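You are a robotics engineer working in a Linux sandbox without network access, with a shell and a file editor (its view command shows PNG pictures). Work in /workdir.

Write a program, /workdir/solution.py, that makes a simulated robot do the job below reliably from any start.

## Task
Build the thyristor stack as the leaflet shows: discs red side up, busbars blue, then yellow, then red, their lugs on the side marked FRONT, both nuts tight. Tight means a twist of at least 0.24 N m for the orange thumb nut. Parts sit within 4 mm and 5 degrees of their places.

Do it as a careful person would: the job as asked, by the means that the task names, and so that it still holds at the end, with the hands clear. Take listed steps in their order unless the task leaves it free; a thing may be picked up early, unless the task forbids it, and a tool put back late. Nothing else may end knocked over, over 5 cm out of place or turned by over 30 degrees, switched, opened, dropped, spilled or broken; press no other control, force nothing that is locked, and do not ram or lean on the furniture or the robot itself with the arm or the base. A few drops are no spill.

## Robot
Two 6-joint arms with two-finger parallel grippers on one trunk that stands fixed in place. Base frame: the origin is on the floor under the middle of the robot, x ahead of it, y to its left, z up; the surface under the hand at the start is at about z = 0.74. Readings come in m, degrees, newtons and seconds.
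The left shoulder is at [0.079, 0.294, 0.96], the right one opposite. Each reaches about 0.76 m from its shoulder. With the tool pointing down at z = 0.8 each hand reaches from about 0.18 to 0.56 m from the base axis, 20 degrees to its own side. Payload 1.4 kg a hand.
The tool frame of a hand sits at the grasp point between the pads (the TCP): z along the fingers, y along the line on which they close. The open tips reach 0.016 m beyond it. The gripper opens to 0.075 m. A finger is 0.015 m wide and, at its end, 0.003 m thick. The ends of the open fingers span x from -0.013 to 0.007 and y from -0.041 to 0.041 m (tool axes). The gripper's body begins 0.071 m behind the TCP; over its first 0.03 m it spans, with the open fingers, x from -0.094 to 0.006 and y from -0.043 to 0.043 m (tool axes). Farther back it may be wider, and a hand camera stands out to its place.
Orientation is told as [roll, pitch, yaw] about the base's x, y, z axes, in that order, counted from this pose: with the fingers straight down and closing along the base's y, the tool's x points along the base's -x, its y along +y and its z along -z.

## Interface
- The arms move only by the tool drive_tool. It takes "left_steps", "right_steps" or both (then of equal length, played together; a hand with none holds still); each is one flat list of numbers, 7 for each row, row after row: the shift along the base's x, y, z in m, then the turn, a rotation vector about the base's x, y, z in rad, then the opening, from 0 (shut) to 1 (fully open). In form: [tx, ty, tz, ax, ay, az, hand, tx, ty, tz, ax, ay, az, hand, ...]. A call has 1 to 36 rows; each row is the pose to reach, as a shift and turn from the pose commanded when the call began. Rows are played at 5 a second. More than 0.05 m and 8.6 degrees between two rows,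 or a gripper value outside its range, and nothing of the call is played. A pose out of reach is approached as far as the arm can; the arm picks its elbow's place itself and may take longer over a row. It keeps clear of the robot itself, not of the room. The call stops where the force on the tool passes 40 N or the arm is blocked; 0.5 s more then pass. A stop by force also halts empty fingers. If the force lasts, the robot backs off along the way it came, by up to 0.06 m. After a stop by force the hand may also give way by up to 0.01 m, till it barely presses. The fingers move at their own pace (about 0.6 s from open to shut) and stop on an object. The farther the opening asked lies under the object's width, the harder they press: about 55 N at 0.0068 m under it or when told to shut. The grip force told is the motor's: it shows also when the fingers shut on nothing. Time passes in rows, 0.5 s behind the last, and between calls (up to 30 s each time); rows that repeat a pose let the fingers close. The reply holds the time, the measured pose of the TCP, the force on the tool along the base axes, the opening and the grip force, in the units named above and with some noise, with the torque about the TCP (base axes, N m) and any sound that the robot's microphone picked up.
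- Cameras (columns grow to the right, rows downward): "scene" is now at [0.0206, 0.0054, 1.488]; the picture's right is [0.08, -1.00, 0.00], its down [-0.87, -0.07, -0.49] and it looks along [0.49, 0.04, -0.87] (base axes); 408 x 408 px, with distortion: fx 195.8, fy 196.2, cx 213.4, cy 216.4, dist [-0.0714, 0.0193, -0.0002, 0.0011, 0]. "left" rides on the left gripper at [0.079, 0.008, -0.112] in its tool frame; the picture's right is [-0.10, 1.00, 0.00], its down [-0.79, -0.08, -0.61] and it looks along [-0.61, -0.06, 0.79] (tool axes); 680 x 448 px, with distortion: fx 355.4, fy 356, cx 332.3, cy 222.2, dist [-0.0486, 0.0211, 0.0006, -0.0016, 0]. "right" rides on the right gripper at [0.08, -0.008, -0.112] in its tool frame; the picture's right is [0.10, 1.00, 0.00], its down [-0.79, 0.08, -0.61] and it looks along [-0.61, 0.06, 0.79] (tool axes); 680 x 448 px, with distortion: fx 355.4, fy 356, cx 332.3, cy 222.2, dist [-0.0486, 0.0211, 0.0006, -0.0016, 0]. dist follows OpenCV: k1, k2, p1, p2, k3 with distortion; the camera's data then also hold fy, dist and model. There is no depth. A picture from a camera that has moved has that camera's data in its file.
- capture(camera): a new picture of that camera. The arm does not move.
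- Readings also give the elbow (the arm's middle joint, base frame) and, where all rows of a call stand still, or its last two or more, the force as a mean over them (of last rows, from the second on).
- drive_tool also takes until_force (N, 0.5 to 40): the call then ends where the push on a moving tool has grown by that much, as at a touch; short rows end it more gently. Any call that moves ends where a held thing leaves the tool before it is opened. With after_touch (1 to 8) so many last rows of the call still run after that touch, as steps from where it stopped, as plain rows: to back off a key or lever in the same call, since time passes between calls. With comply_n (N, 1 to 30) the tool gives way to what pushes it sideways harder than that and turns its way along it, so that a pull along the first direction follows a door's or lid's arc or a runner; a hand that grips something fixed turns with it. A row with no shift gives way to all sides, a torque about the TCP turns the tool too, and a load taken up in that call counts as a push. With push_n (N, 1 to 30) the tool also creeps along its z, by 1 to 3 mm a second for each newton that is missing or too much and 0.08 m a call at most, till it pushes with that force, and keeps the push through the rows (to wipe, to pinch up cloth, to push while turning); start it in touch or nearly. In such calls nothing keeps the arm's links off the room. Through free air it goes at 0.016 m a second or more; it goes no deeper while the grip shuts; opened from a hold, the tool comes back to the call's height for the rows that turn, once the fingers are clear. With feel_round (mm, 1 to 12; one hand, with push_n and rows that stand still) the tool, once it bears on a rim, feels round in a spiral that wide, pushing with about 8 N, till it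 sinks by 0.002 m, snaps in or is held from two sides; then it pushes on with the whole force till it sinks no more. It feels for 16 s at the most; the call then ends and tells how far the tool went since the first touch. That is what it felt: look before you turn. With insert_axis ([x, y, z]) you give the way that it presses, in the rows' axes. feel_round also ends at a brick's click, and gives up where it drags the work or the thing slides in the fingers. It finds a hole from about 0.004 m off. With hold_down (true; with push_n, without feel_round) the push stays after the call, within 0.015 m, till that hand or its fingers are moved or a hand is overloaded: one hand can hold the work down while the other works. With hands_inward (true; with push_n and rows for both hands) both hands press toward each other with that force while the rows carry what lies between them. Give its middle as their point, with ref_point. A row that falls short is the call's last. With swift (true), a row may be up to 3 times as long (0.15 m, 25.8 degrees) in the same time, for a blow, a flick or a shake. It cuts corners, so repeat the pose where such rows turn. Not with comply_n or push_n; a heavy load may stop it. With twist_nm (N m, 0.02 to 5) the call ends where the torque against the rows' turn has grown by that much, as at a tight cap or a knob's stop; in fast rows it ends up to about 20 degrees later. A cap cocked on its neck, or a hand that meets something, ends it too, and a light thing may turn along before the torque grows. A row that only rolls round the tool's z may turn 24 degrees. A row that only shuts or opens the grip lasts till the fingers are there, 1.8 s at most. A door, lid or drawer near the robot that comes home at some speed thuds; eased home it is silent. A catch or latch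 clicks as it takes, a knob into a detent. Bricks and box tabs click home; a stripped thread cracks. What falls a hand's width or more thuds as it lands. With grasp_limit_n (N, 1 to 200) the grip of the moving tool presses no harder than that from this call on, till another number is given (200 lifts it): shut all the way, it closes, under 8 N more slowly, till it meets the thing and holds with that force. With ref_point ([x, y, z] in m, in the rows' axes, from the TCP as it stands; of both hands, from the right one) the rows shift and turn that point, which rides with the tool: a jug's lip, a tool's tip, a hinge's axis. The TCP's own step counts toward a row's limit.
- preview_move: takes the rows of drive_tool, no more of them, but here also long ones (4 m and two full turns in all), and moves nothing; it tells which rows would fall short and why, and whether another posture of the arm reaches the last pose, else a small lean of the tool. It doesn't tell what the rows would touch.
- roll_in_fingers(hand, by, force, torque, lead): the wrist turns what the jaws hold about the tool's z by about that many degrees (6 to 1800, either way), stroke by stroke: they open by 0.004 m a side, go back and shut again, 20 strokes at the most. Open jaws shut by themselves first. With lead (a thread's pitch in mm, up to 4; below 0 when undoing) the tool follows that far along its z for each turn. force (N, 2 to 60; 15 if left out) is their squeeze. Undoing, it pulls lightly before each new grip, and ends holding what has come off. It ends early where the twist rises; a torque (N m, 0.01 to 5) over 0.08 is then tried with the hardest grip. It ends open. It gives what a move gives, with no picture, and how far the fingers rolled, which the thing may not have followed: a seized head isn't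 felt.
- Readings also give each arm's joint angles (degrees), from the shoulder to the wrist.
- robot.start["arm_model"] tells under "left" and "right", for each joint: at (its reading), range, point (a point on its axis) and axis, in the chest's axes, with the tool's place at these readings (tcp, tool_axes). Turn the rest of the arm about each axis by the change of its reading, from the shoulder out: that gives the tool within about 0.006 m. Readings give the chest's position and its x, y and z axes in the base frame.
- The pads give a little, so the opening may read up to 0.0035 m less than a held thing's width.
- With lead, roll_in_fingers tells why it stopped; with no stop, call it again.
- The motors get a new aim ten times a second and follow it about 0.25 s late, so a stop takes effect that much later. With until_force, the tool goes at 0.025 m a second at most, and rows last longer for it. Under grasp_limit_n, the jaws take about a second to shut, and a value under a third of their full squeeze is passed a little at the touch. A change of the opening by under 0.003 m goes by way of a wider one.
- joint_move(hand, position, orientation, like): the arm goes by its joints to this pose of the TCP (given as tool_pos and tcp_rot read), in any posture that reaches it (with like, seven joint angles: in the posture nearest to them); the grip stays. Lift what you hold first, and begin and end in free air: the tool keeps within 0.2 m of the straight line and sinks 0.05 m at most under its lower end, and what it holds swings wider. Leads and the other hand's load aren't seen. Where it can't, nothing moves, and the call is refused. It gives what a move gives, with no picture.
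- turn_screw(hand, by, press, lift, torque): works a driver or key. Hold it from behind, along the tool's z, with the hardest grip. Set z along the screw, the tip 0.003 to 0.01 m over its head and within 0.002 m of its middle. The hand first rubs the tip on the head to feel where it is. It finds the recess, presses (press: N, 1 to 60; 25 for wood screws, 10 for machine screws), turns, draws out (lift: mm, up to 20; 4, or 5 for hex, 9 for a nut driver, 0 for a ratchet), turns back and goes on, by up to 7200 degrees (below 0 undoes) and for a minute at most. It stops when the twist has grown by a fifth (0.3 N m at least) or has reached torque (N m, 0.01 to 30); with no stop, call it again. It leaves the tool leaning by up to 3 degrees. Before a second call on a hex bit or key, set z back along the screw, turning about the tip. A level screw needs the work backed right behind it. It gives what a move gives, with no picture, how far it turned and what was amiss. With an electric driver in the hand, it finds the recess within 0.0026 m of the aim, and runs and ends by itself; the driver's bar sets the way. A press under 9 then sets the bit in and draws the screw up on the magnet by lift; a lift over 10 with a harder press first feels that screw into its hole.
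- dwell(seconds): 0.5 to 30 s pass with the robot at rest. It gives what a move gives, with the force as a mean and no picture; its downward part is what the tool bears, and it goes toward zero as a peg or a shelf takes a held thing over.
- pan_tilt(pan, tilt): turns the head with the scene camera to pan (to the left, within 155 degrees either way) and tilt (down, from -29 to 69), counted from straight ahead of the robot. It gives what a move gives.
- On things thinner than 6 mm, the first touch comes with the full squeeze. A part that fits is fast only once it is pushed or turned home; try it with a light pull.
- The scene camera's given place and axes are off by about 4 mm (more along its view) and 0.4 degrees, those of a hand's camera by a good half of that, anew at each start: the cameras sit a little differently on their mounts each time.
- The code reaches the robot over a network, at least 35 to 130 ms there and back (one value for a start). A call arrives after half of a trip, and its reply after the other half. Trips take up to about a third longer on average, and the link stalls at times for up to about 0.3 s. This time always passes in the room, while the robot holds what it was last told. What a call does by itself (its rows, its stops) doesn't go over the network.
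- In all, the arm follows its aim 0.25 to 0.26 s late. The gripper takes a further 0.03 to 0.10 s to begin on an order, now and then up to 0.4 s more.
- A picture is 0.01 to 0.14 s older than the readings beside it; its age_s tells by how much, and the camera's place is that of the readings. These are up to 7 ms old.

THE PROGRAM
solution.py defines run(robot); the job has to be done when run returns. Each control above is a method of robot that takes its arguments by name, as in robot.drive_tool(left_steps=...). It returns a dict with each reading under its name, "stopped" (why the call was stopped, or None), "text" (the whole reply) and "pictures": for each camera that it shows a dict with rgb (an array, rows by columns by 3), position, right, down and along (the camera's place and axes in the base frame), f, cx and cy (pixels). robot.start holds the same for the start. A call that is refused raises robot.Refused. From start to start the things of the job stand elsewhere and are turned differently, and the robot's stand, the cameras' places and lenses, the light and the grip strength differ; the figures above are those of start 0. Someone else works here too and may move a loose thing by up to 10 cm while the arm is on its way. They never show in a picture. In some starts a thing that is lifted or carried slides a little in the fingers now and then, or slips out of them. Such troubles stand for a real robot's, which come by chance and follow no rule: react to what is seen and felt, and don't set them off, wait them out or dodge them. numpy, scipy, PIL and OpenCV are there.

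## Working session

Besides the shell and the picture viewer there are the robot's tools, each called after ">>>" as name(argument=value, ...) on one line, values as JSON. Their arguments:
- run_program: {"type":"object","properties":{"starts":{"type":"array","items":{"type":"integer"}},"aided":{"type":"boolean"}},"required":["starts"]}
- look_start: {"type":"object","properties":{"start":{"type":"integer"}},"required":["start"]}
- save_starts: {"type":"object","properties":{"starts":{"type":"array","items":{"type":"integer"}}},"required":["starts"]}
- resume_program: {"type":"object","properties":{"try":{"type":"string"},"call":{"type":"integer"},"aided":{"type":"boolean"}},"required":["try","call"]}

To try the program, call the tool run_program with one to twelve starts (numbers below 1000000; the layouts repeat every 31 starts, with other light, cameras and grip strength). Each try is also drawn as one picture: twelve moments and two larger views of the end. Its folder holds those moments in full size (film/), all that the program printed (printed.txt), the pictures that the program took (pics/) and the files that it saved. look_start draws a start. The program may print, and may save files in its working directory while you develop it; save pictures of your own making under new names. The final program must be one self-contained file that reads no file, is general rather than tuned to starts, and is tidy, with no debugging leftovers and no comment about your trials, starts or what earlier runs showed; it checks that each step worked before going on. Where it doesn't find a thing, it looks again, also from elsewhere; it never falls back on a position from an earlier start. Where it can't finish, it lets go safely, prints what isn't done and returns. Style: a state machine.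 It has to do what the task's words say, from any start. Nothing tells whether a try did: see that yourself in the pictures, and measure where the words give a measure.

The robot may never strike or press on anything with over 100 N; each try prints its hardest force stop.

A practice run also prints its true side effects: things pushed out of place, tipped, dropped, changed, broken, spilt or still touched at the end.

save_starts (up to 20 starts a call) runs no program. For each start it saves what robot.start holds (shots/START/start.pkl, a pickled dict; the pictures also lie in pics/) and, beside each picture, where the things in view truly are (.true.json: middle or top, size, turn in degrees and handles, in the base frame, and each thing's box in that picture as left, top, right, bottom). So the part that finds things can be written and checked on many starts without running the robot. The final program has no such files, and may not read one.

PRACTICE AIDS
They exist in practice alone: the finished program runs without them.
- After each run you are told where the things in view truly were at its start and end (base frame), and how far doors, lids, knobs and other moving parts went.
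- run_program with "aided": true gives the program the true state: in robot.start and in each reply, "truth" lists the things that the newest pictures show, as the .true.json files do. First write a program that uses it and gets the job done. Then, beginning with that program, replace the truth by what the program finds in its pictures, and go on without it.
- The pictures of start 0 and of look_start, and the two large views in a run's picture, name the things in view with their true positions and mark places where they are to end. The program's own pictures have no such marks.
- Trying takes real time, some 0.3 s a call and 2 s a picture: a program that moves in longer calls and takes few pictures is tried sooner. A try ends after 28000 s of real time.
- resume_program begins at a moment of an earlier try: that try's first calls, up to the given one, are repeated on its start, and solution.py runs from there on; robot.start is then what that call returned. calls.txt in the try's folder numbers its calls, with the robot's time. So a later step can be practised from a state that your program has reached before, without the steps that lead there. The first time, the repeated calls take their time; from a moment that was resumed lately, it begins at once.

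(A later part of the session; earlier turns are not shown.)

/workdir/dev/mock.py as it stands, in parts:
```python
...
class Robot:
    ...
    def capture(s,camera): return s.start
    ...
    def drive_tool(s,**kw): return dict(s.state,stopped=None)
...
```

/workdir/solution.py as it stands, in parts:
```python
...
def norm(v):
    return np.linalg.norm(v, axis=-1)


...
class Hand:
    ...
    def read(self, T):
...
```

```bash
cd /workdir; cat > dev/probe_twist.py <<'EOF'
"""Throwaway probe: twist the nut between the open fingers in small steps; log torque against its true angle."""
import numpy as np


def run(robot):
    seen = robot.capture(camera='scene')
    nuts = [t for t in seen['truth'] if 'nut' in t['name']]
    for cam in ('left', 'right'):
        nuts += [t for t in robot.capture(camera=cam)['truth'] if 'nut' in t['name']]
    d, side, nut = min(((np.linalg.norm(np.array(seen[s + '_tool_pos']) - t['centre']), s, t)
                        for s in ('left', 'right') for t in nuts), key=lambda x: x[0])
    centre = np.array(nut['centre'])
    print(side, 'at', round(d, 4), 'from nut', nut['centre'], 'rot', seen[side + '_tcp_rot'], 'opening', seen[side + '_opening'])
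    wide = seen[side + '_opening'] / 0.075

    def go(degrees, hand, **options):
        n = max(1, int(abs(degrees) / 4))
        turns = list(np.radians(degrees) * np.arange(1, n + 1) / n)
        rows = [[0, 0, 0, 0, 0, a, hand] for a in turns + turns[-1:] * 2]
        return robot.drive_tool(**{side + '_steps': np.ravel(rows).tolist()}, **options)

    def yaw():
        near = [t for t in robot.capture(camera=side)['truth'] if 'nut' in t['name']]
        return min(near, key=lambda t: np.linalg.norm(centre - t['centre']))['yaw']

    steps, size = 12, -2.5
    go(6, wide)
    go(-6, wide)
    free = [go(size, wide)[side + '_ft_torque'][2] for _ in range(steps)]
    go(-size * steps + 6, wide)
    go(-6, wide)
    before = yaw()
    go(0, 0, grasp_limit_n=45)
    r = go(0, 0)
    first = yaw()
    print('nut yaw before grip', before, 'after', first, 'opening', r[side + '_opening'])
    for k in range(steps):
        r = go(size, 0)
        print(f'told {size * (k + 1):6.1f}  read yaw {r[side + "_tcp_rot"][2]:7.1f}  torque {r[side + "_ft_torque"][2]:5.2f}  free {free[k]:5.2f}'
              f'  net {r[side + "_ft_torque"][2] - free[k]:5.2f}  nut turned {(yaw() - first + 180) % 360 - 180:5.0f}')
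        if abs(r[side + '_ft_torque'][2] - free[k]) > 0.8:
            break
    go(0, wide, grasp_limit_n=200)
EOF
cp dev/probe_twist.py solution.py
```

```text
(no output)
```

>>> resume_program(try="028_start61121", call=693, aided=true)

```text
start 61121: the program crashed; ended at 1187 s after 3 calls; force stops 0; side effects: none; picture: runs/029_start61121/film.png
truly, at the start (base frame, m): brown insulator middle [0.464, -0.02, 0.749], turned -148.0 degrees; blue-tipped busbar middle [0.306, -0.168, 0.762], turned -134.0 degrees; cooling block middle [0.505, 0.122, 0.752], turned 32.0 degrees; disc thyristor middle [0.404, 0.026, 0.75], turned 73.0 degrees; yellow-tipped busbar middle [0.377, -0.238, 0.762], turned -134.0 degrees; cooling block middle [0.584, 0.068, 0.752], turned -148.0 degrees; disc thyristor middle [0.376, -0.084, 0.75], turned -161.0 degrees; red-tipped busbar middle [0.485, -0.285, 0.762], turned 129.0 degrees; cooling block middle [0.613, -0.038, 0.752], turned -134.0 degrees; brown insulator middle [0.292, -0.042, 0.749], turned -37.0 degrees; clamp bar middle [0.716, -0.091, 0.745], turned -139.0 degrees; orange thumb nut middle [0.647, -0.182, 0.75], turned -108.0 degrees; orange thumb nut middle [0.549, -0.234, 0.75], turned -171.0 degrees; busbar rest middle [0.39, -0.25, 0.745], turned -134.0 degrees; stack foot middle [0.509, -0.127, 0.834], turned -135.0 degrees; leaflet middle [0.74, -0.323, 0.873], turned -141.0 degrees
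truly, at the end (base frame, m): brown insulator middle [0.51, -0.128, 0.896], turned -131.0 degrees; blue-tipped busbar middle [0.498, -0.116, 0.785], turned -135.0 degrees; cooling block middle [0.51, -0.128, 0.832], turned 45.0 degrees; disc thyristor middle [0.511, -0.128, 0.807], turned 68.0 degrees; yellow-tipped busbar middle [0.498, -0.115, 0.829], turned -135.0 degrees; cooling block middle [0.511, -0.128, 0.788], turned -135.0 degrees; disc thyristor middle [0.51, -0.128, 0.852], turned 173.0 degrees; red-tipped busbar middle [0.497, -0.115, 0.874], turned -135.0 degrees; cooling block middle [0.51, -0.128, 0.877], turned -135.0 degrees; brown insulator middle [0.508, -0.127, 0.764], turned 23.0 degrees; clamp bar middle [0.51, -0.127, 0.91], turned -135.0 degrees; orange thumb nut middle [0.539, -0.098, 0.925], turned -48.0 degrees; orange thumb nut middle [0.479, -0.157, 0.924], turned 80.0 degrees; stack foot middle [0.509, -0.127, 0.834], turned -135.0 degrees; busbar rest middle [0.39, -0.25, 0.745], turned -134.0 degrees; leaflet middle [0.74, -0.323, 0.873], turned -141.0 degrees
Traceback (most recent call last):
  File "solution.py", line 10, in run
    d, side, nut = min(((np.linalg.norm(np.array(seen[s + '_tool_pos']) - t['centre']), s, t)
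                   ~~~^^^^^^^^^^^^^^^^^^^^^^^^^^^^^^^^^^^^^^^^^^^^^^^^^^^^^^^^^^^^^^^^^^^^^^^
  File "solution.py", line 10, in <genexpr>
    d, side, nut = min(((np.linalg.norm(np.array(seen[s + '_tool_pos']) - t['centre']), s, t)
                                                 ~~~~^^^^^^^^^^^^^^^^^
KeyError: 'left_tool_pos'
```

```bash
cd /workdir; sed -i "s/    seen = robot.capture(camera='scene')/    seen = robot.start/; s/for t in seen\['truth'\] if/for t in robot.capture(camera='scene')['truth'] if/" dev/probe_twist.py; cp dev/probe_twist.py solution.py; sed -n 5,12p solution.py
```

```text
def run(robot):
    seen = robot.start
    nuts = [t for t in robot.capture(camera='scene')['truth'] if 'nut' in t['name']]
    for cam in ('left', 'right'):
        nuts += [t for t in robot.capture(camera=cam)['truth'] if 'nut' in t['name']]
    d, side, nut = min(((np.linalg.norm(np.array(seen[s + '_tool_pos']) - t['centre']), s, t)
                        for s in ('left', 'right') for t in nuts), key=lambda x: x[0])
    centre = np.array(nut['centre'])
```

>>> resume_program(try="028_start61121", call=693, aided=true)

```text
start 61121: the program ran to its end; ended at 1222 s after 38 calls; force stops 0; side effects: none; picture: runs/030_start61121/film.png
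truly, at the start (base frame, m): brown insulator middle [0.464, -0.02, 0.749], turned -148.0 degrees; blue-tipped busbar middle [0.306, -0.168, 0.762], turned -134.0 degrees; cooling block middle [0.505, 0.122, 0.752], turned 32.0 degrees; disc thyristor middle [0.404, 0.026, 0.75], turned 73.0 degrees; yellow-tipped busbar middle [0.377, -0.238, 0.762], turned -134.0 degrees; cooling block middle [0.584, 0.068, 0.752], turned -148.0 degrees; disc thyristor middle [0.376, -0.084, 0.75], turned -161.0 degrees; red-tipped busbar middle [0.485, -0.285, 0.762], turned 129.0 degrees; cooling block middle [0.613, -0.038, 0.752], turned -134.0 degrees; brown insulator middle [0.292, -0.042, 0.749], turned -37.0 degrees; clamp bar middle [0.716, -0.091, 0.745], turned -139.0 degrees; orange thumb nut middle [0.647, -0.182, 0.75], turned -108.0 degrees; orange thumb nut middle [0.549, -0.234, 0.75], turned -171.0 degrees; busbar rest middle [0.39, -0.25, 0.745], turned -134.0 degrees; stack foot middle [0.509, -0.127, 0.834], turned -135.0 degrees; leaflet middle [0.74, -0.323, 0.873], turned -141.0 degrees
truly, at the end (base frame, m): brown insulator middle [0.51, -0.128, 0.896], turned -132.0 degrees; blue-tipped busbar middle [0.498, -0.116, 0.785], turned -136.0 degrees; cooling block middle [0.51, -0.128, 0.832], turned 45.0 degrees; disc thyristor middle [0.511, -0.128, 0.807], turned 68.0 degrees; yellow-tipped busbar middle [0.498, -0.115, 0.829], turned -135.0 degrees; cooling block middle [0.511, -0.128, 0.788], turned -136.0 degrees; disc thyristor middle [0.51, -0.128, 0.852], turned 173.0 degrees; red-tipped busbar middle [0.497, -0.115, 0.874], turned -135.0 degrees; cooling block middle [0.51, -0.128, 0.877], turned -136.0 degrees; brown insulator middle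 [0.508, -0.127, 0.764], turned 22.0 degrees; clamp bar middle [0.51, -0.127, 0.91], turned -135.0 degrees; orange thumb nut middle [0.539, -0.098, 0.925], turned -48.0 degrees; orange thumb nut middle [0.479, -0.157, 0.924], turned 79.0 degrees; stack foot middle [0.509, -0.127, 0.834], turned -136.0 degrees; busbar rest middle [0.39, -0.25, 0.745], turned -134.0 degrees; leaflet middle [0.74, -0.323, 0.873], turned -141.0 degrees
right at 0.0168 from nut [0.479, -0.157, 0.924] rot [-1.0, -14.1, 72.0] opening 0.0423
nut yaw before grip 80.0 after 80.0 opening 0.0304
told   -2.5  read yaw    72.0  torque  0.29  free  0.01  net  0.28  nut turned     0
told   -5.0  read yaw    70.3  torque  0.43  free -0.01  net  0.44  nut turned     0
told   -7.5  read yaw    67.5  torque  0.35  free  0.02  net  0.33  nut turned     0
told  -10.0  read yaw    65.8  torque  0.55  free  0.01  net  0.54  nut turned     0
told  -12.5  read yaw    64.2  torque  0.65  free  0.02  net  0.63  nut turned     0
told  -15.0  read yaw    62.4  torque  0.75  free  0.01  net  0.74  nut turned     0
told  -17.5  read yaw    60.6  torque  0.88  free  0.01  net  0.87  nut turned    -1
```

```bash
cd /workdir; cp dev/final_v2_keep.py solution.py
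```

```text
(no output)
```

```bash
cd /workdir; python3 - <<'EOF'
s=open('dev/probe_twist.py').read()
head=s[:s.index("    steps, size = 12")]
body='''
    def probe(size, steps, most):
        go(-np.sign(size) * 6, wide)
        go(np.sign(size) * 6, wide)
        free = [go(size, wide)[side + '_ft_torque'][2] for _ in range(steps)]
        go(-size * steps - np.sign(size) * 6, wide)
        go(np.sign(size) * 6, wide)
        before = yaw()
        go(0, 0, grasp_limit_n=45)
        r = go(0, 0)
        first = yaw()
        print('nut', centre, 'yaw before grip', before, 'after', first, 'opening', r[side + '_opening'])
        for k in range(steps):
            r = go(size, 0)
            net = r[side + '_ft_torque'][2] - free[k]
            print(f'told {size * (k + 1):6.1f}  net torque {net:5.2f}  nut turned {(yaw() - first + 180) % 360 - 180:5.0f}')
            if abs(net) > most:
                break
        go(0, wide, grasp_limit_n=200)
        go(-size * (k + 1), wide)

    def slide(step):
        n = int(np.linalg.norm(step) / 0.008) + 1
        rows = [[*(np.array(step) * min(k, n) / n), 0, 0, 0, wide] for k in range(1, n + 3)]
        r = robot.drive_tool(**{side + '_steps': np.ravel(rows).tolist()})
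        print('moved to', r[side + '_tool_pos'], r['stopped'])

    other = np.array(max(nuts, key=lambda t: np.linalg.norm(centre - t['centre']))['centre'])
    slide([0, 0, 0.05])
    slide(other - centre)
    slide([0, 0, -0.05])
    centre = other
    probe(-2.5, 10, 0.55)
    probe(2.5, 10, 0.75)
'''
open('dev/probe_twist2.py','w').write(head+body)
EOF
cp dev/probe_twist2.py solution.py
```

```text
(no output)
```

>>> resume_program(try="028_start61121", call=693, aided=true)

```text
start 61121: the program ran to its end; ended at 1273 s after 86 calls; force stops 0; side effects: none; picture: runs/031_start61121/film.png
truly, at the start (base frame, m): brown insulator middle [0.464, -0.02, 0.749], turned -148.0 degrees; blue-tipped busbar middle [0.306, -0.168, 0.762], turned -134.0 degrees; cooling block middle [0.505, 0.122, 0.752], turned 32.0 degrees; disc thyristor middle [0.404, 0.026, 0.75], turned 73.0 degrees; yellow-tipped busbar middle [0.377, -0.238, 0.762], turned -134.0 degrees; cooling block middle [0.584, 0.068, 0.752], turned -148.0 degrees; disc thyristor middle [0.376, -0.084, 0.75], turned -161.0 degrees; red-tipped busbar middle [0.485, -0.285, 0.762], turned 129.0 degrees; cooling block middle [0.613, -0.038, 0.752], turned -134.0 degrees; brown insulator middle [0.292, -0.042, 0.749], turned -37.0 degrees; clamp bar middle [0.716, -0.091, 0.745], turned -139.0 degrees; orange thumb nut middle [0.647, -0.182, 0.75], turned -108.0 degrees; orange thumb nut middle [0.549, -0.234, 0.75], turned -171.0 degrees; busbar rest middle [0.39, -0.25, 0.745], turned -134.0 degrees; stack foot middle [0.509, -0.127, 0.834], turned -135.0 degrees; leaflet middle [0.74, -0.323, 0.873], turned -141.0 degrees
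truly, at the end (base frame, m): brown insulator middle [0.51, -0.128, 0.896], turned -131.0 degrees; blue-tipped busbar middle [0.498, -0.116, 0.785], turned -135.0 degrees; cooling block middle [0.51, -0.128, 0.833], turned 45.0 degrees; disc thyristor middle [0.511, -0.128, 0.807], turned 68.0 degrees; yellow-tipped busbar middle [0.498, -0.115, 0.829], turned -135.0 degrees; cooling block middle [0.511, -0.128, 0.788], turned -135.0 degrees; disc thyristor middle [0.51, -0.128, 0.852], turned 173.0 degrees; red-tipped busbar middle [0.497, -0.115, 0.874], turned -135.0 degrees; cooling block middle [0.51, -0.128, 0.877], turned -135.0 degrees; brown insulator middle [0.509, -0.127, 0.764], turned 23.0 degrees; clamp bar middle [0.51, -0.127, 0.91], turned -135.0 degrees; orange thumb nut middle [0.539, -0.098, 0.925], turned -48.0 degrees; orange thumb nut middle [0.479, -0.157, 0.924], turned 81.0 degrees; stack foot middle [0.509, -0.127, 0.834], turned -135.0 degrees; busbar rest middle [0.39, -0.25, 0.745], turned -134.0 degrees; leaflet middle [0.74, -0.323, 0.873], turned -141.0 degrees
right at 0.0168 from nut [0.479, -0.157, 0.924] rot [-1.0, -14.1, 72.0] opening 0.0423
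moved to [0.4789, -0.1547, 0.9923] None
moved to [0.5086, -0.1368, 0.9927] None
moved to [0.4906, -0.1417, 0.9398] None
nut [ 0.539 -0.098  0.925] yaw before grip -48.0 after -48.0 opening 0.0
told   -2.5  net torque -0.01  nut turned     0
told   -5.0  net torque  0.00  nut turned     0
told   -7.5  net torque  0.02  nut turned     0
told  -10.0  net torque  0.05  nut turned     0
told  -12.5  net torque  0.02  nut turned     0
told  -15.0  net torque -0.02  nut turned     0
told  -17.5  net torque  0.02  nut turned     0
told  -20.0  net torque  0.04  nut turned     0
told  -22.5  net torque -0.02  nut turned     0
told  -25.0  net torque  0.02  nut turned     0
nut [ 0.539 -0.098  0.925] yaw before grip -48.0 after -48.0 opening 0.0
told    2.5  net torque -0.01  nut turned     0
told    5.0  net torque  0.05  nut turned     0
told    7.5  net torque -0.01  nut turned     0
told   10.0  net torque -0.07  nut turned     0
told   12.5  net torque  0.07  nut turned     0
told   15.0  net torque -0.06  nut turned     0
told   17.5  net torque -0.01  nut turned     0
told   20.0  net torque  0.04  nut turned     0
told   22.5  net torque -0.04  nut turned     0
told   25.0  net torque -0.01  nut turned     0
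```

```bash
cd /workdir; cp dev/final_v2_keep.py solution.py; cmp solution.py runs/028_start83735/solution.py && echo restored
```

```text
restored
```

```bash
cd /workdir; python3 - <<'EOF'
s=open('dev/probe_twist2.py').read()
s=s[:s.index("    def slide(step):")]+"    probe(-2.5, 10, 0.5)\n    probe(2.5, 10, 0.75)\n"
open('dev/probe_twist3.py','w').write(s)
EOF
cp dev/probe_twist3.py solution.py
```

```text
(no output)
```

>>> resume_program(try="028_start61121", call=680, aided=true)

```text
start 61121: the program ran to its end; ended at 1235 s after 67 calls; force stops 0; side effects: none; picture: runs/032_start61121/film.png
truly, at the start (base frame, m): brown insulator middle [0.464, -0.02, 0.749], turned -148.0 degrees; blue-tipped busbar middle [0.306, -0.168, 0.762], turned -134.0 degrees; cooling block middle [0.505, 0.122, 0.752], turned 32.0 degrees; disc thyristor middle [0.404, 0.026, 0.75], turned 73.0 degrees; yellow-tipped busbar middle [0.377, -0.238, 0.762], turned -134.0 degrees; cooling block middle [0.584, 0.068, 0.752], turned -148.0 degrees; disc thyristor middle [0.376, -0.084, 0.75], turned -161.0 degrees; red-tipped busbar middle [0.485, -0.285, 0.762], turned 129.0 degrees; cooling block middle [0.613, -0.038, 0.752], turned -134.0 degrees; brown insulator middle [0.292, -0.042, 0.749], turned -37.0 degrees; clamp bar middle [0.716, -0.091, 0.745], turned -139.0 degrees; orange thumb nut middle [0.647, -0.182, 0.75], turned -108.0 degrees; orange thumb nut middle [0.549, -0.234, 0.75], turned -171.0 degrees; busbar rest middle [0.39, -0.25, 0.745], turned -134.0 degrees; stack foot middle [0.509, -0.127, 0.834], turned -135.0 degrees; leaflet middle [0.74, -0.323, 0.873], turned -141.0 degrees
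truly, at the end (base frame, m): brown insulator middle [0.509, -0.106, 0.896], turned -150.0 degrees; cooling block middle [0.508, -0.105, 0.833], turned 26.0 degrees; disc thyristor middle [0.51, -0.106, 0.807], turned 49.0 degrees; yellow-tipped busbar middle [0.501, -0.09, 0.829], turned -153.0 degrees; cooling block middle [0.51, -0.106, 0.788], turned -154.0 degrees; disc thyristor middle [0.508, -0.106, 0.852], turned 154.0 degrees; red-tipped busbar middle [0.501, -0.089, 0.874], turned -153.0 degrees; cooling block middle [0.508, -0.106, 0.877], turned -154.0 degrees; clamp bar middle [0.508, -0.105, 0.91], turned -153.0 degrees; orange thumb nut middle [0.546, -0.087, 0.925], turned -52.0 degrees; orange thumb nut middle [0.47, -0.123, 0.924], turned 61.0 degrees; stack foot middle [0.508, -0.105, 0.834], turned -155.0 degrees; busbar rest middle [0.39, -0.25, 0.745], turned -134.0 degrees; leaflet middle [0.74, -0.323, 0.873], turned -141.0 degrees
right at 0.0225 from nut [0.539, -0.098, 0.925] rot [-2.7, -43.6, 78.8] opening 0.042
nut [ 0.539 -0.098  0.925] yaw before grip -48.0 after -48.0 opening 0.0308
told   -2.5  net torque  0.44  nut turned     0
told   -5.0  net torque  0.64  nut turned    -1
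nut [ 0.539 -0.098  0.925] yaw before grip -68.0 after -68.0 opening 0.0287
told    2.5  net torque  0.02  nut turned     0
told    5.0  net torque -0.04  nut turned     0
told    7.5  net torque -0.09  nut turned     1
told   10.0  net torque -0.06  nut turned     3
told   12.5  net torque -0.14  nut turned     5
told   15.0  net torque -0.13  nut turned     8
told   17.5  net torque -0.06  nut turned    10
told   20.0  net torque -0.24  nut turned    12
told   22.5  net torque -0.20  nut turned    14
told   25.0  net torque  0.23  nut turned    16
```

```bash
cd /workdir; cp dev/final_v2_keep.py solution.py; cmp solution.py runs/028_start83735/solution.py && echo restored
```

```text
restored
```

View /workdir/runs/032_start61121/film.png

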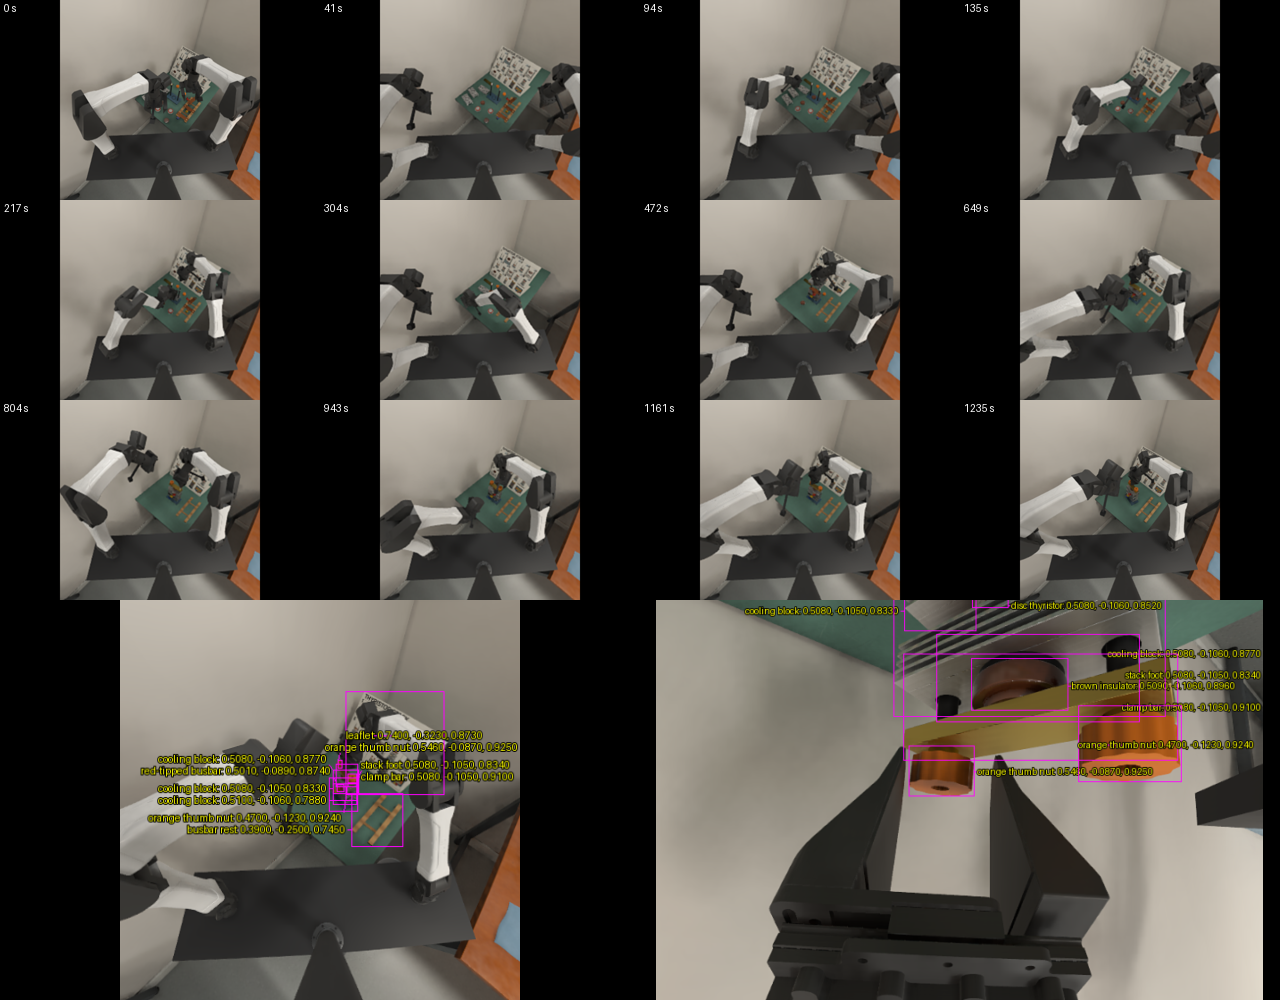

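```bash
cd /workdir; cat > dev/probe_twist4.py <<'EOF'
"""Throwaway probe: twist the nut between the open fingers about its own axis; log torque against its true angle."""
import numpy as np


def run(robot):
    seen = robot.start
    nuts = [t for cam in ('scene', 'left', 'right') for t in robot.capture(camera=cam)['truth'] if 'nut' in t['name']]
    d, side, nut = min(((np.linalg.norm(np.array(seen[s + '_tool_pos']) - t['centre']), s, t)
                        for s in ('left', 'right') for t in nuts), key=lambda x: x[0])
    centre = np.array(nut['centre'])
    print(side, seen[side + '_tool_pos'], 'nut', nut['centre'], 'rot', seen[side + '_tcp_rot'])
    wide = seen[side + '_opening'] / 0.075
    last = [seen]

    def go(degrees, hand, **options):
        n = max(1, int(abs(degrees) / 4))
        turns = list(np.radians(degrees) * np.arange(1, n + 1) / n)
        rows = [[0, 0, 0, 0, 0, a, hand] for a in turns + turns[-1:] * 2]
        ref = (centre - last[0][side + '_tool_pos']).tolist()
        r = last[0] = robot.drive_tool(**{side + '_steps': np.ravel(rows).tolist()}, ref_point=ref, **options)
        F = np.array(r[side + '_ft_force'])
        return np.array([r[side + '_ft_torque'][2] + np.cross(r[side + '_tool_pos'] - centre, F)[2], *F])

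    def state():
        truth = robot.capture(camera=side)['truth']
        nut = min((t for t in truth if 'nut' in t['name']), key=lambda t: np.linalg.norm(centre - t['centre']))
        bar = [t for t in truth if 'clamp' in t['name']][0]
        return f'nut {nut["yaw"]:6.0f} bar {bar["yaw"]:6.0f} at {nut["centre"]}'

    size, steps = 1.5, 14
    on = [go(-size, wide) for _ in range(steps)]
    off = [go(size, wide) for _ in range(steps)]
    go(-size, wide)
    print('before grip', state())
    go(0, 0, grasp_limit_n=35)
    print('gripped', np.round(go(0, 0) - on[0], 2), last[0][side + '_opening'], state())
    for k in range(1, steps):
        net = go(-size, 0) - on[k]
        print(f'on  {k:2d} twist {net[0]:5.2f} F {np.round(net[1:], 0)}', state())
        if net[0] > 0.75:
            break
    for j in range(steps - k - 1, steps):
        net = go(size, 0) - off[j]
        print(f'off {j:2d} twist {net[0]:5.2f} F {np.round(net[1:], 0)}', state())
    go(0, wide, grasp_limit_n=200)
    go(-20, wide)
    go(size, wide)
    go(size, wide)
    go(0, 0, grasp_limit_n=35)
    print('regripped', np.round(go(0, 0) - off[1], 2), last[0][side + '_opening'], state())
    for j in range(2, steps):
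        net = go(size, 0) - off[j]
        print(f'undo {j:2d} twist {net[0]:5.2f} F {np.round(net[1:], 0)}', state())
    go(0, wide, grasp_limit_n=200)
EOF
cp dev/probe_twist4.py solution.py
```

```text
(no output)
```

>>> resume_program(try="028_start61121", call=680, aided=true)

```text
start 61121: the program ran to its end; ended at 1272 s after 122 calls; force stops 0; side effects: none; picture: runs/033_start61121/film.png
truly, at the start (base frame, m): brown insulator middle [0.464, -0.02, 0.749], turned -148.0 degrees; blue-tipped busbar middle [0.306, -0.168, 0.762], turned -134.0 degrees; cooling block middle [0.505, 0.122, 0.752], turned 32.0 degrees; disc thyristor middle [0.404, 0.026, 0.75], turned 73.0 degrees; yellow-tipped busbar middle [0.377, -0.238, 0.762], turned -134.0 degrees; cooling block middle [0.584, 0.068, 0.752], turned -148.0 degrees; disc thyristor middle [0.376, -0.084, 0.75], turned -161.0 degrees; red-tipped busbar middle [0.485, -0.285, 0.762], turned 129.0 degrees; cooling block middle [0.613, -0.038, 0.752], turned -134.0 degrees; brown insulator middle [0.292, -0.042, 0.749], turned -37.0 degrees; clamp bar middle [0.716, -0.091, 0.745], turned -139.0 degrees; orange thumb nut middle [0.647, -0.182, 0.75], turned -108.0 degrees; orange thumb nut middle [0.549, -0.234, 0.75], turned -171.0 degrees; busbar rest middle [0.39, -0.25, 0.745], turned -134.0 degrees; stack foot middle [0.509, -0.127, 0.834], turned -135.0 degrees; leaflet middle [0.74, -0.323, 0.873], turned -141.0 degrees
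truly, at the end (base frame, m): brown insulator middle [0.51, -0.128, 0.896], turned -131.0 degrees; cooling block middle [0.51, -0.127, 0.833], turned 46.0 degrees; disc thyristor middle [0.511, -0.127, 0.808], turned 68.0 degrees; yellow-tipped busbar middle [0.497, -0.115, 0.829], turned -134.0 degrees; cooling block middle [0.511, -0.127, 0.788], turned -135.0 degrees; disc thyristor middle [0.51, -0.128, 0.852], turned 174.0 degrees; red-tipped busbar middle [0.497, -0.115, 0.874], turned -134.0 degrees; cooling block middle [0.51, -0.128, 0.877], turned -134.0 degrees; clamp bar middle [0.509, -0.127, 0.91], turned -134.0 degrees; orange thumb nut middle [0.539, -0.098, 0.925], turned -11.0 degrees; orange thumb nut middle [0.479, -0.157, 0.924], turned 81.0 degrees; stack foot middle [0.509, -0.127, 0.834], turned -135.0 degrees; busbar rest middle [0.39, -0.25, 0.745], turned -134.0 degrees; leaflet middle [0.74, -0.323, 0.873], turned -141.0 degrees
[0.539, -0.098, 0.925]
on  11 twist  0.38 F [-1. -1. -1.] nut    -48 bar   -135 at [0.539, -0.098, 0.925]
on  12 twist  0.40 F [3. 1. 1.] nut    -48 bar   -135 at [0.539, -0.098, 0.925]
on  13 twist  0.47 F [ 3.  1. -1.] nut    -48 bar   -135 at [0.539, -0.098, 0.925]
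off  0 twist  0.04 F [-1.  1.  2.] nut    -48 bar   -135 at [0.539, -0.098, 0.925]
off  1 twist -0.00 F [ 0.  0. -0.] nut    -48 bar   -135 at [0.539, -0.098, 0.925]
off  2 twist  0.00 F [ 1.  1. -0.] nut    -46 bar   -135 at [0.539, -0.098, 0.925]
off  3 twist  0.01 F [-1.  1.  0.] nut    -45 bar   -135 at [0.539, -0.098, 0.925]
off  4 twist -0.02 F [2. 2. 1.] nut    -43 bar   -134 at [0.539, -0.098, 0.925]
off  5 twist  0.04 F [1. 1. 1.] nut    -42 bar   -134 at [0.539, -0.098, 0.925]
off  6 twist -0.03 F [ 2.  2. -0.] nut    -41 bar   -134 at [0.539, -0.098, 0.925]
off  7 twist -0.04 F [-1.  1.  2.] nut    -38 bar   -134 at [0.539, -0.098, 0.925]
off  8 twist -0.04 F [0. 1. 0.] nut    -37 bar   -134 at [0.539, -0.098, 0.925]
off  9 twist  0.01 F [1. 2. 1.] nut    -36 bar   -134 at [0.539, -0.098, 0.925]
off 10 twist  0.05 F [1. 1. 1.] nut    -34 bar   -134 at [0.539, -0.098, 0.925]
off 11 twist -0.02 F [1. 1. 0.] nut    -33 bar   -134 at [0.539, -0.098, 0.925]
off 12 twist -0.04 F [0. 1. 1.] nut    -31 bar   -134 at [0.539, -0.098, 0.925]
off 13 twist -0.05 F [1. 0. 0.] nut    -29 bar   -134 at [0.539, -0.098, 0.925]
regripped [ 0.01  1.   -0.2   0.6 ] 0.0311 nut    -29 bar   -134 at [0.539, -0.098, 0.925]
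undo  2 twist -0.06 F [-1.  1. -1.] nut    -28 bar   -134 at [0.539, -0.098, 0.925]
undo  3 twist  0.03 F [-3. -0. -0.] nut    -27 bar   -134 at [0.539, -0.098, 0.925]
undo  4 twist -0.08 F [0. 0. 1.] nut    -25 bar   -134 at [0.539, -0.098, 0.925]
undo  5 twist -0.06 F [-1. -1.  1.] nut    -23 bar   -134 at [0.539, -0.098, 0.925]
undo  6 twist -0.04 F [-0. -1.  1.] nut    -22 bar   -134 at [0.539, -0.098, 0.925]
undo  7 twist -0.13 F [-2.  0.  1.] nut    -20 bar   -134 at [0.539, -0.098, 0.925]
undo  8 twist -0.07 F [1. 0. 0.] nut    -19 bar   -134 at [0.539, -0.098, 0.925]
undo  9 twist -0.05 F [-1.  0.  0.] nut    -17 bar   -134 at [0.539, -0.098, 0.925]
undo 10 twist -0.01 F [-1. -1.  0.] nut    -16 bar   -134 at [0.539, -0.098, 0.925]
undo 11 twist -0.06 F [-1. -0.  0.] nut    -14 bar   -134 at [0.539, -0.098, 0.925]
undo 12 twist -0.07 F [-1.  0.  0.] nut    -12 bar   -134 at [0.539, -0.098, 0.925]
undo 13 twist -0.17 F [-5. -1. -1.] nut    -11 bar   -134 at [0.539, -0.098, 0.925]
```

```bash
cd /workdir; cp dev/final_v2_keep.py solution.py; cmp solution.py runs/028_start83735/solution.py && echo restored
```

```text
restored
```

```bash
cd /workdir; head -22 runs/033_start61121/printed.txt; ls; ls dev; ls runs | tr '\n' ' '; grep -il "twist" runs/*/printed.txt runs/*/log.txt 2>/dev/null | head -40
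```

```text
right [0.5371, -0.1039, 0.9466] nut [0.539, -0.098, 0.925] rot [-2.7, -43.6, 78.8]
before grip nut    -48 bar   -135 at [0.539, -0.098, 0.925]
gripped [ 0.07  1.   -0.9   0.5 ] 0.0311 nut    -48 bar   -135 at [0.539, -0.098, 0.925]
on   1 twist  0.30 F [ 0. -0. -0.] nut    -48 bar   -135 at [0.539, -0.098, 0.925]
on   2 twist  0.46 F [ 2. -1.  1.] nut    -48 bar   -135 at [0.539, -0.098, 0.925]
on   3 twist  0.34 F [1. 0. 0.] nut    -48 bar   -135 at [0.539, -0.098, 0.925]
on   4 twist  0.37 F [ 1.  0. -1.] nut    -48 bar   -135 at [0.539, -0.098, 0.925]
on   5 twist  0.41 F [ 1.  0. -0.] nut    -48 bar   -135 at [0.539, -0.098, 0.925]
on   6 twist  0.54 F [5. 0. 1.] nut    -48 bar   -135 at [0.539, -0.098, 0.925]
on   7 twist  0.46 F [ 1. -0. -1.] nut    -48 bar   -135 at [0.539, -0.098, 0.925]
on   8 twist  0.32 F [ 1. -0. -0.] nut    -48 bar   -135 at [0.539, -0.098, 0.925]
on   9 twist  0.19 F [ 0.  1. -0.] nut    -48 bar   -135 at [0.539, -0.098, 0.925]
on  10 twist  0.43 F [ 3. -0.  0.] nut    -48 bar   -135 at [0.539, -0.098, 0.925]
on  11 twist  0.38 F [-1. -1. -1.] nut    -48 bar   -135 at [0.539, -0.098, 0.925]
on  12 twist  0.40 F [3. 1. 1.] nut    -48 bar   -135 at [0.539, -0.098, 0.925]
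on  13 twist  0.47 F [ 3.  1. -1.] nut    -48 bar   -135 at [0.539, -0.098, 0.925]
off  0 twist  0.04 F [-1.  1.  2.] nut    -48 bar   -135 at [0.539, -0.098, 0.925]
off  1 twist -0.00 F [ 0.  0. -0.] nut    -48 bar   -135 at [0.539, -0.098, 0.925]
off  2 twist  0.00 F [ 1.  1. -0.] nut    -46 bar   -135 at [0.539, -0.098, 0.925]
off  3 twist  0.01 F [-1.  1.  0.] nut    -45 bar   -135 at [0.539, -0.098, 0.925]
off  4 twist -0.02 F [2. 2. 1.] nut    -43 bar   -134 at [0.539, -0.098, 0.925]
off  5 twist  0.04 F [1. 1. 1.] nut    -42 bar   -134 at [0.539, -0.098, 0.925]
dev
m.png
pics
runs
shots
solution.py
src
start0
survey.py
survey2.py
t2.txt
base.py
build.py
cams.pkl
cams2.pkl
col.pkl
col.py
col2.py
collect.py
crop.py
dbg.py
det.py
dims.pkl
e1.py
e2.py
ed.py
err.pkl
final.py
final_v2_keep.py
fing.py
hooks.py
kin.py
lab.py
lib.py
mock.py
mockdrop.py
mont.py
off.py
plays.py
probe_twist.py
probe_twist2.py
probe_twist3.py
probe_twist4.py
rep.py
scene.py
see0.py
src_v1
t1.py
t10.py
t11.py
t12.py
t13.py
t2.py
t3.py
t4.py
t5.py
t6.py
t7.py
t8.py
t9.py
tfind.py
x_haul.py
x_nut.py
x_prev.py
002_start1 004_start0 005_start0 006_start0 007_start0 007_start21 009_start0 010_start0 011_start0 012_start0 012_start22 013_start22 014_start0 015_start0 016_start0 016_start22 017_start0 017_start22 018_start0 018_start22 019_start3 019_start8 020_start18 020_start20 020_start6 020_start9 021_start2 021_start4 021_start5 021_start6 022_start10 022_start11 022_start12 022_start13 023_start14 023_start15 023_start16 023_start17 023_start19 023_start23 024_start24 024_start25 024_start26 024_start27 024_start28 025_start24 025_start26 026_start24 026_start26 026_start29 026_start30 027_start2179 027_start29558 027_start44796 027_start61909 027_start86571 028_start42095 028_start50386 028_start61121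 028_start83735 028_start95455 029_start61121 030_start61121 031_start61121 032_start61121 033_start61121 runs/033_start61121/printed.txt
runs/017_start0/log.txt
runs/019_start3/log.txt
runs/019_start8/log.txt
runs/020_start18/log.txt
runs/020_start20/log.txt
runs/020_start9/log.txt
runs/022_start10/log.txt
runs/022_start11/log.txt
runs/022_start12/log.txt
runs/022_start13/log.txt
runs/023_start14/log.txt
runs/023_start15/log.txt
runs/023_start16/log.txt
runs/023_start17/log.txt
runs/023_start19/log.txt
runs/023_start23/log.txt
runs/026_start24/log.txt
runs/026_start26/log.txt
runs/026_start29/log.txt
runs/026_start30/log.txt
```

```bash
cd /workdir; python3 - <<'EOF'
s=open('dev/probe_twist4.py').read()
s=s[:s.index("    size, steps = 1.5, 14")]+'''
    size, steps = 1.5, 20
    on = [go(-size, wide) for _ in range(steps)]
    off = [go(size, wide) for _ in range(3)]
    go(0, 0, grasp_limit_n=200)
    print('gripped', last[0][side + '_opening'], last[0][side + '_grip_force'], state())
    for j in range(3, steps):
        net = go(size, 0) - off[-1]
        if j < 9 or j == steps - 1:
            print(f'undo {j:2d} twist {net[0]:5.2f}', state())
    for k in range(steps + 8):
        net = go(-size, 0) - on[min(k, steps - 1)]
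        print(f'on  {k:2d} twist {net[0]:5.2f} F {np.round(net[1:], 0)}', last[0][side + '_opening'], state())
        if net[0] > 0.9:
            break
    for j in range(8):
        net = go(size, 0) - off[-1]
        print(f'undo {j:2d} twist {net[0]:5.2f}', state())
    go(0, wide, grasp_limit_n=200)
'''
open('dev/probe_twist5.py','w').write(s)
EOF
cp dev/probe_twist5.py solution.py; sed -n 1,60p dev/x_nut.py | cut -c1-170
```

```text
def show(job,arm,tag):
    r=job.robot.last;s=arm.side
    lag=step_between(arm.aimed(),arm.hand.world())*U
    log(job,tag,'lag',lag,'F',r[s+'_ft_force'],'T',r[s+'_ft_torque'],'op %.1f'%(arm.opening*1e3),'t %.1f'%r['time'])
def tnut(job,arm):
    job.eyes.look(arm);F=job.stack[0].world()
    for t in job.robot.truth:
        if 'nut' in t['name'] and t['centre'][2]>.8: print('   TRUE',{k:v for k,v in t.items() if k not in('box','name','size')},'est',(inv(F)@job.move.thing.world())[:3,
def thread(self):
    (base,level,lift),arm,thing=self.seat(),self.move.arm,self.move.thing
    place=lambda h:shift(z=h)@base.world()@level
    turns=self.planner.stroke(arm,thing,place(0),inv(thing.T));print('stroke',len(turns)*4)
    tool=lambda h,k=0:place(h)@turns[k]@inv(thing.T)
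    for h in(12*MM,6*MM):
        self.eyes.look(arm.partner);self.eyes.look(arm)
        arm.settle(tool(h),.7*MM,carry(thing.T,HOLES*.3))
    arm.follow([tool(-1*MM)],.1);show(self,arm,'down')
    arm.exert(-1.*EZ);show(self,arm,'pressed');tnut(self,arm.partner)
    self.wiggle(arm,place(-1*MM)@turns[0],1.5*MM);show(self,arm,'wiggled')
    J=lambda h,ks:arm.hand.joints(place(h)@turns[ks]@G)[0]
    G=inv(thing.T);ks=np.r_[np.arange(1,len(turns),2),len(turns)-1]
    print(arm.play(J(-1*MM,ks),twist_nm=.45));show(self,arm,'turned');tnut(self,arm.partner)
    arm.exert(2.*EZ);show(self,arm,'pulled');print(self.robot.last['text'])
    if (arm.hand.world()@thing.T)[2,3]>place(5*MM)[2,3]: print('NOT ENGAGED');return None
    arm.exert(0*EZ)
    arm.held=None;arm.hand.load=0
    self.belief.put(thing,level@shift(z=-1*MM),spread(.3,2,.3,0),base)
    for n in range(12):
        h=thing.T[2,3]-ROD_TOP;back=np.r_[ks[-1],ks[-1],ks[::-1],0,0,0]
        arm.play(J(h,back),[40*MM]*(len(back)-1)+[0]);show(self,arm,'back')
        st=arm.play(J(h,ks),twist_nm=.45);show(self,arm,'turn')
        if n%3==2 or st: self.belief.loosen(thing,spread(0,1,0,0));tnut(self,arm.partner)
        if st: break
    arm.fingers(40*MM);arm.follow([self.planner.way_out(arm,arm.aimed(),40*MM)],.3)
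    return None
Job.thread=thread
def experiment(job,state):
    LEAFLET[0]=NUT
    return state
```

>>> resume_program(try="028_start61121", call=680, aided=true)

```text
start 61121: the program ran to its end; ended at 1259 s after 107 calls; force stops 0; side effects: none; picture: runs/034_start61121/film.png
truly, at the start (base frame, m): brown insulator middle [0.464, -0.02, 0.749], turned -148.0 degrees; blue-tipped busbar middle [0.306, -0.168, 0.762], turned -134.0 degrees; cooling block middle [0.505, 0.122, 0.752], turned 32.0 degrees; disc thyristor middle [0.404, 0.026, 0.75], turned 73.0 degrees; yellow-tipped busbar middle [0.377, -0.238, 0.762], turned -134.0 degrees; cooling block middle [0.584, 0.068, 0.752], turned -148.0 degrees; disc thyristor middle [0.376, -0.084, 0.75], turned -161.0 degrees; red-tipped busbar middle [0.485, -0.285, 0.762], turned 129.0 degrees; cooling block middle [0.613, -0.038, 0.752], turned -134.0 degrees; brown insulator middle [0.292, -0.042, 0.749], turned -37.0 degrees; clamp bar middle [0.716, -0.091, 0.745], turned -139.0 degrees; orange thumb nut middle [0.647, -0.182, 0.75], turned -108.0 degrees; orange thumb nut middle [0.549, -0.234, 0.75], turned -171.0 degrees; busbar rest middle [0.39, -0.25, 0.745], turned -134.0 degrees; stack foot middle [0.509, -0.127, 0.834], turned -135.0 degrees; leaflet middle [0.74, -0.323, 0.873], turned -141.0 degrees
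truly, at the end (base frame, m): brown insulator middle [0.51, -0.128, 0.896], turned -131.0 degrees; blue-tipped busbar middle [0.498, -0.116, 0.785], turned -135.0 degrees; cooling block middle [0.51, -0.127, 0.833], turned 45.0 degrees; disc thyristor middle [0.511, -0.128, 0.807], turned 68.0 degrees; yellow-tipped busbar middle [0.498, -0.115, 0.829], turned -135.0 degrees; cooling block middle [0.511, -0.128, 0.788], turned -135.0 degrees; disc thyristor middle [0.51, -0.128, 0.852], turned 173.0 degrees; red-tipped busbar middle [0.497, -0.115, 0.874], turned -135.0 degrees; cooling block middle [0.51, -0.128, 0.877], turned -135.0 degrees; clamp bar middle [0.509, -0.127, 0.91], turned -135.0 degrees; orange thumb nut middle [0.539, -0.098, 0.925], turned -42.0 degrees; orange thumb nut middle [0.479, -0.157, 0.924], turned 81.0 degrees; stack foot middle [0.509, -0.127, 0.834], turned -135.0 degrees; busbar rest middle [0.39, -0.25, 0.745], turned -134.0 degrees; leaflet middle [0.74, -0.323, 0.873], turned -141.0 degrees
 0.05 nut    -43 bar   -134 at [0.539, -0.098, 0.925]
undo  7 twist -0.02 nut    -41 bar   -134 at [0.539, -0.098, 0.925]
undo  8 twist -0.05 nut    -40 bar   -134 at [0.539, -0.098, 0.925]
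undo 19 twist -0.03 nut    -23 bar   -134 at [0.539, -0.098, 0.925]
on   0 twist  0.06 F [1. 0. 0.] 0.0304 nut    -24 bar   -134 at [0.539, -0.098, 0.925]
on   1 twist -0.00 F [-1. -1.  0.] 0.0304 nut    -26 bar   -134 at [0.539, -0.098, 0.925]
on   2 twist  0.07 F [-1. -0.  1.] 0.0304 nut    -26 bar   -134 at [0.539, -0.098, 0.925]
on   3 twist  0.03 F [0. 0. 2.] 0.0304 nut    -28 bar   -134 at [0.539, -0.098, 0.925]
on   4 twist -0.02 F [-1. -1.  0.] 0.0304 nut    -30 bar   -134 at [0.539, -0.098, 0.925]
on   5 twist  0.09 F [ 1. -1.  1.] 0.0304 nut    -32 bar   -134 at [0.539, -0.098, 0.925]
on   6 twist  0.08 F [-1.  1.  1.] 0.0304 nut    -33 bar   -134 at [0.539, -0.098, 0.925]
on   7 twist  0.10 F [-1. -0. -0.] 0.0304 nut    -34 bar   -134 at [0.539, -0.098, 0.925]
on   8 twist  0.11 F [-1. -2. -1.] 0.0304 nut    -36 bar   -135 at [0.539, -0.098, 0.925]
on   9 twist  0.08 F [-0. -0.  1.] 0.0304 nut    -38 bar   -135 at [0.539, -0.098, 0.925]
on  10 twist  0.08 F [-1.  1.  2.] 0.0304 nut    -40 bar   -135 at [0.539, -0.098, 0.925]
on  11 twist  0.15 F [-4. -1.  0.] 0.0304 nut    -41 bar   -135 at [0.539, -0.098, 0.925]
on  12 twist  0.13 F [1. 2. 1.] 0.0304 nut    -43 bar   -135 at [0.539, -0.098, 0.925]
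on  13 twist  0.15 F [5. 1. 2.] 0.0304 nut    -44 bar   -135 at [0.539, -0.098, 0.925]
on  14 twist  0.05 F [-2. -0. -0.] 0.0304 nut    -46 bar   -135 at [0.539, -0.098, 0.925]
on  15 twist  0.05 F [-2.  0.  0.] 0.0304 nut    -47 bar   -135 at [0.539, -0.098, 0.925]
on  16 twist  0.44 F [-0. -1.  1.] 0.0304 nut    -48 bar   -135 at [0.539, -0.098, 0.925]
on  17 twist  0.78 F [ 1. -2.  2.] 0.0304 nut    -48 bar   -135 at [0.539, -0.098, 0.925]
on  18 twist  0.95 F [ 3. -2.  3.] 0.0304 nut    -49 bar   -135 at [0.538, -0.097, 0.925]
undo  0 twist  0.73 nut    -49 bar   -135 at [0.538, -0.097, 0.925]
undo  1 twist  0.26 nut    -49 bar   -135 at [0.539, -0.098, 0.925]
undo  2 twist  0.13 nut    -48 bar   -135 at [0.539, -0.098, 0.925]
undo  3 twist  0.02 nut    -47 bar   -135 at [0.539, -0.098, 0.925]
undo  4 twist -0.02 nut    -46 bar   -135 at [0.539, -0.098, 0.925]
undo  5 twist -0.02 nut    -44 bar   -135 at [0.539, -0.098, 0.925]
undo  6 twist -0.00 nut    -43 bar   -135 at [0.539, -0.098, 0.925]
undo  7 twist  0.06 nut    -42 bar   -134 at [0.539, -0.098, 0.925]
```

```bash
cd /workdir; cp dev/final_v2_keep.py solution.py; cmp solution.py runs/028_start83735/solution.py && echo restored; head -24 runs/034_start61121/printed.txt
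```

```text
restored
right [0.5371, -0.1039, 0.9466] nut [0.539, -0.098, 0.925] rot [-2.7, -43.6, 78.8]
gripped 0.0304 58.2 nut    -48 bar   -135 at [0.539, -0.098, 0.925]
undo  3 twist -0.03 nut    -47 bar   -135 at [0.539, -0.098, 0.925]
undo  4 twist  0.01 nut    -46 bar   -134 at [0.539, -0.098, 0.925]
undo  5 twist -0.02 nut    -45 bar   -134 at [0.539, -0.098, 0.925]
undo  6 twist  0.05 nut    -43 bar   -134 at [0.539, -0.098, 0.925]
undo  7 twist -0.02 nut    -41 bar   -134 at [0.539, -0.098, 0.925]
undo  8 twist -0.05 nut    -40 bar   -134 at [0.539, -0.098, 0.925]
undo 19 twist -0.03 nut    -23 bar   -134 at [0.539, -0.098, 0.925]
on   0 twist  0.06 F [1. 0. 0.] 0.0304 nut    -24 bar   -134 at [0.539, -0.098, 0.925]
on   1 twist -0.00 F [-1. -1.  0.] 0.0304 nut    -26 bar   -134 at [0.539, -0.098, 0.925]
on   2 twist  0.07 F [-1. -0.  1.] 0.0304 nut    -26 bar   -134 at [0.539, -0.098, 0.925]
on   3 twist  0.03 F [0. 0. 2.] 0.0304 nut    -28 bar   -134 at [0.539, -0.098, 0.925]
on   4 twist -0.02 F [-1. -1.  0.] 0.0304 nut    -30 bar   -134 at [0.539, -0.098, 0.925]
on   5 twist  0.09 F [ 1. -1.  1.] 0.0304 nut    -32 bar   -134 at [0.539, -0.098, 0.925]
on   6 twist  0.08 F [-1.  1.  1.] 0.0304 nut    -33 bar   -134 at [0.539, -0.098, 0.925]
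on   7 twist  0.10 F [-1. -0. -0.] 0.0304 nut    -34 bar   -134 at [0.539, -0.098, 0.925]
on   8 twist  0.11 F [-1. -2. -1.] 0.0304 nut    -36 bar   -135 at [0.539, -0.098, 0.925]
on   9 twist  0.08 F [-0. -0.  1.] 0.0304 nut    -38 bar   -135 at [0.539, -0.098, 0.925]
on  10 twist  0.08 F [-1.  1.  2.] 0.0304 nut    -40 bar   -135 at [0.539, -0.098, 0.925]
on  11 twist  0.15 F [-4. -1.  0.] 0.0304 nut    -41 bar   -135 at [0.539, -0.098, 0.925]
on  12 twist  0.13 F [1. 2. 1.] 0.0304 nut    -43 bar   -135 at [0.539, -0.098, 0.925]
on  13 twist  0.15 F [5. 1. 2.] 0.0304 nut    -44 bar   -135 at [0.539, -0.098, 0.925]
on  14 twist  0.05 F [-2. -0. -0.] 0.0304 nut    -46 bar   -135 at [0.539, -0.098, 0.925]
```

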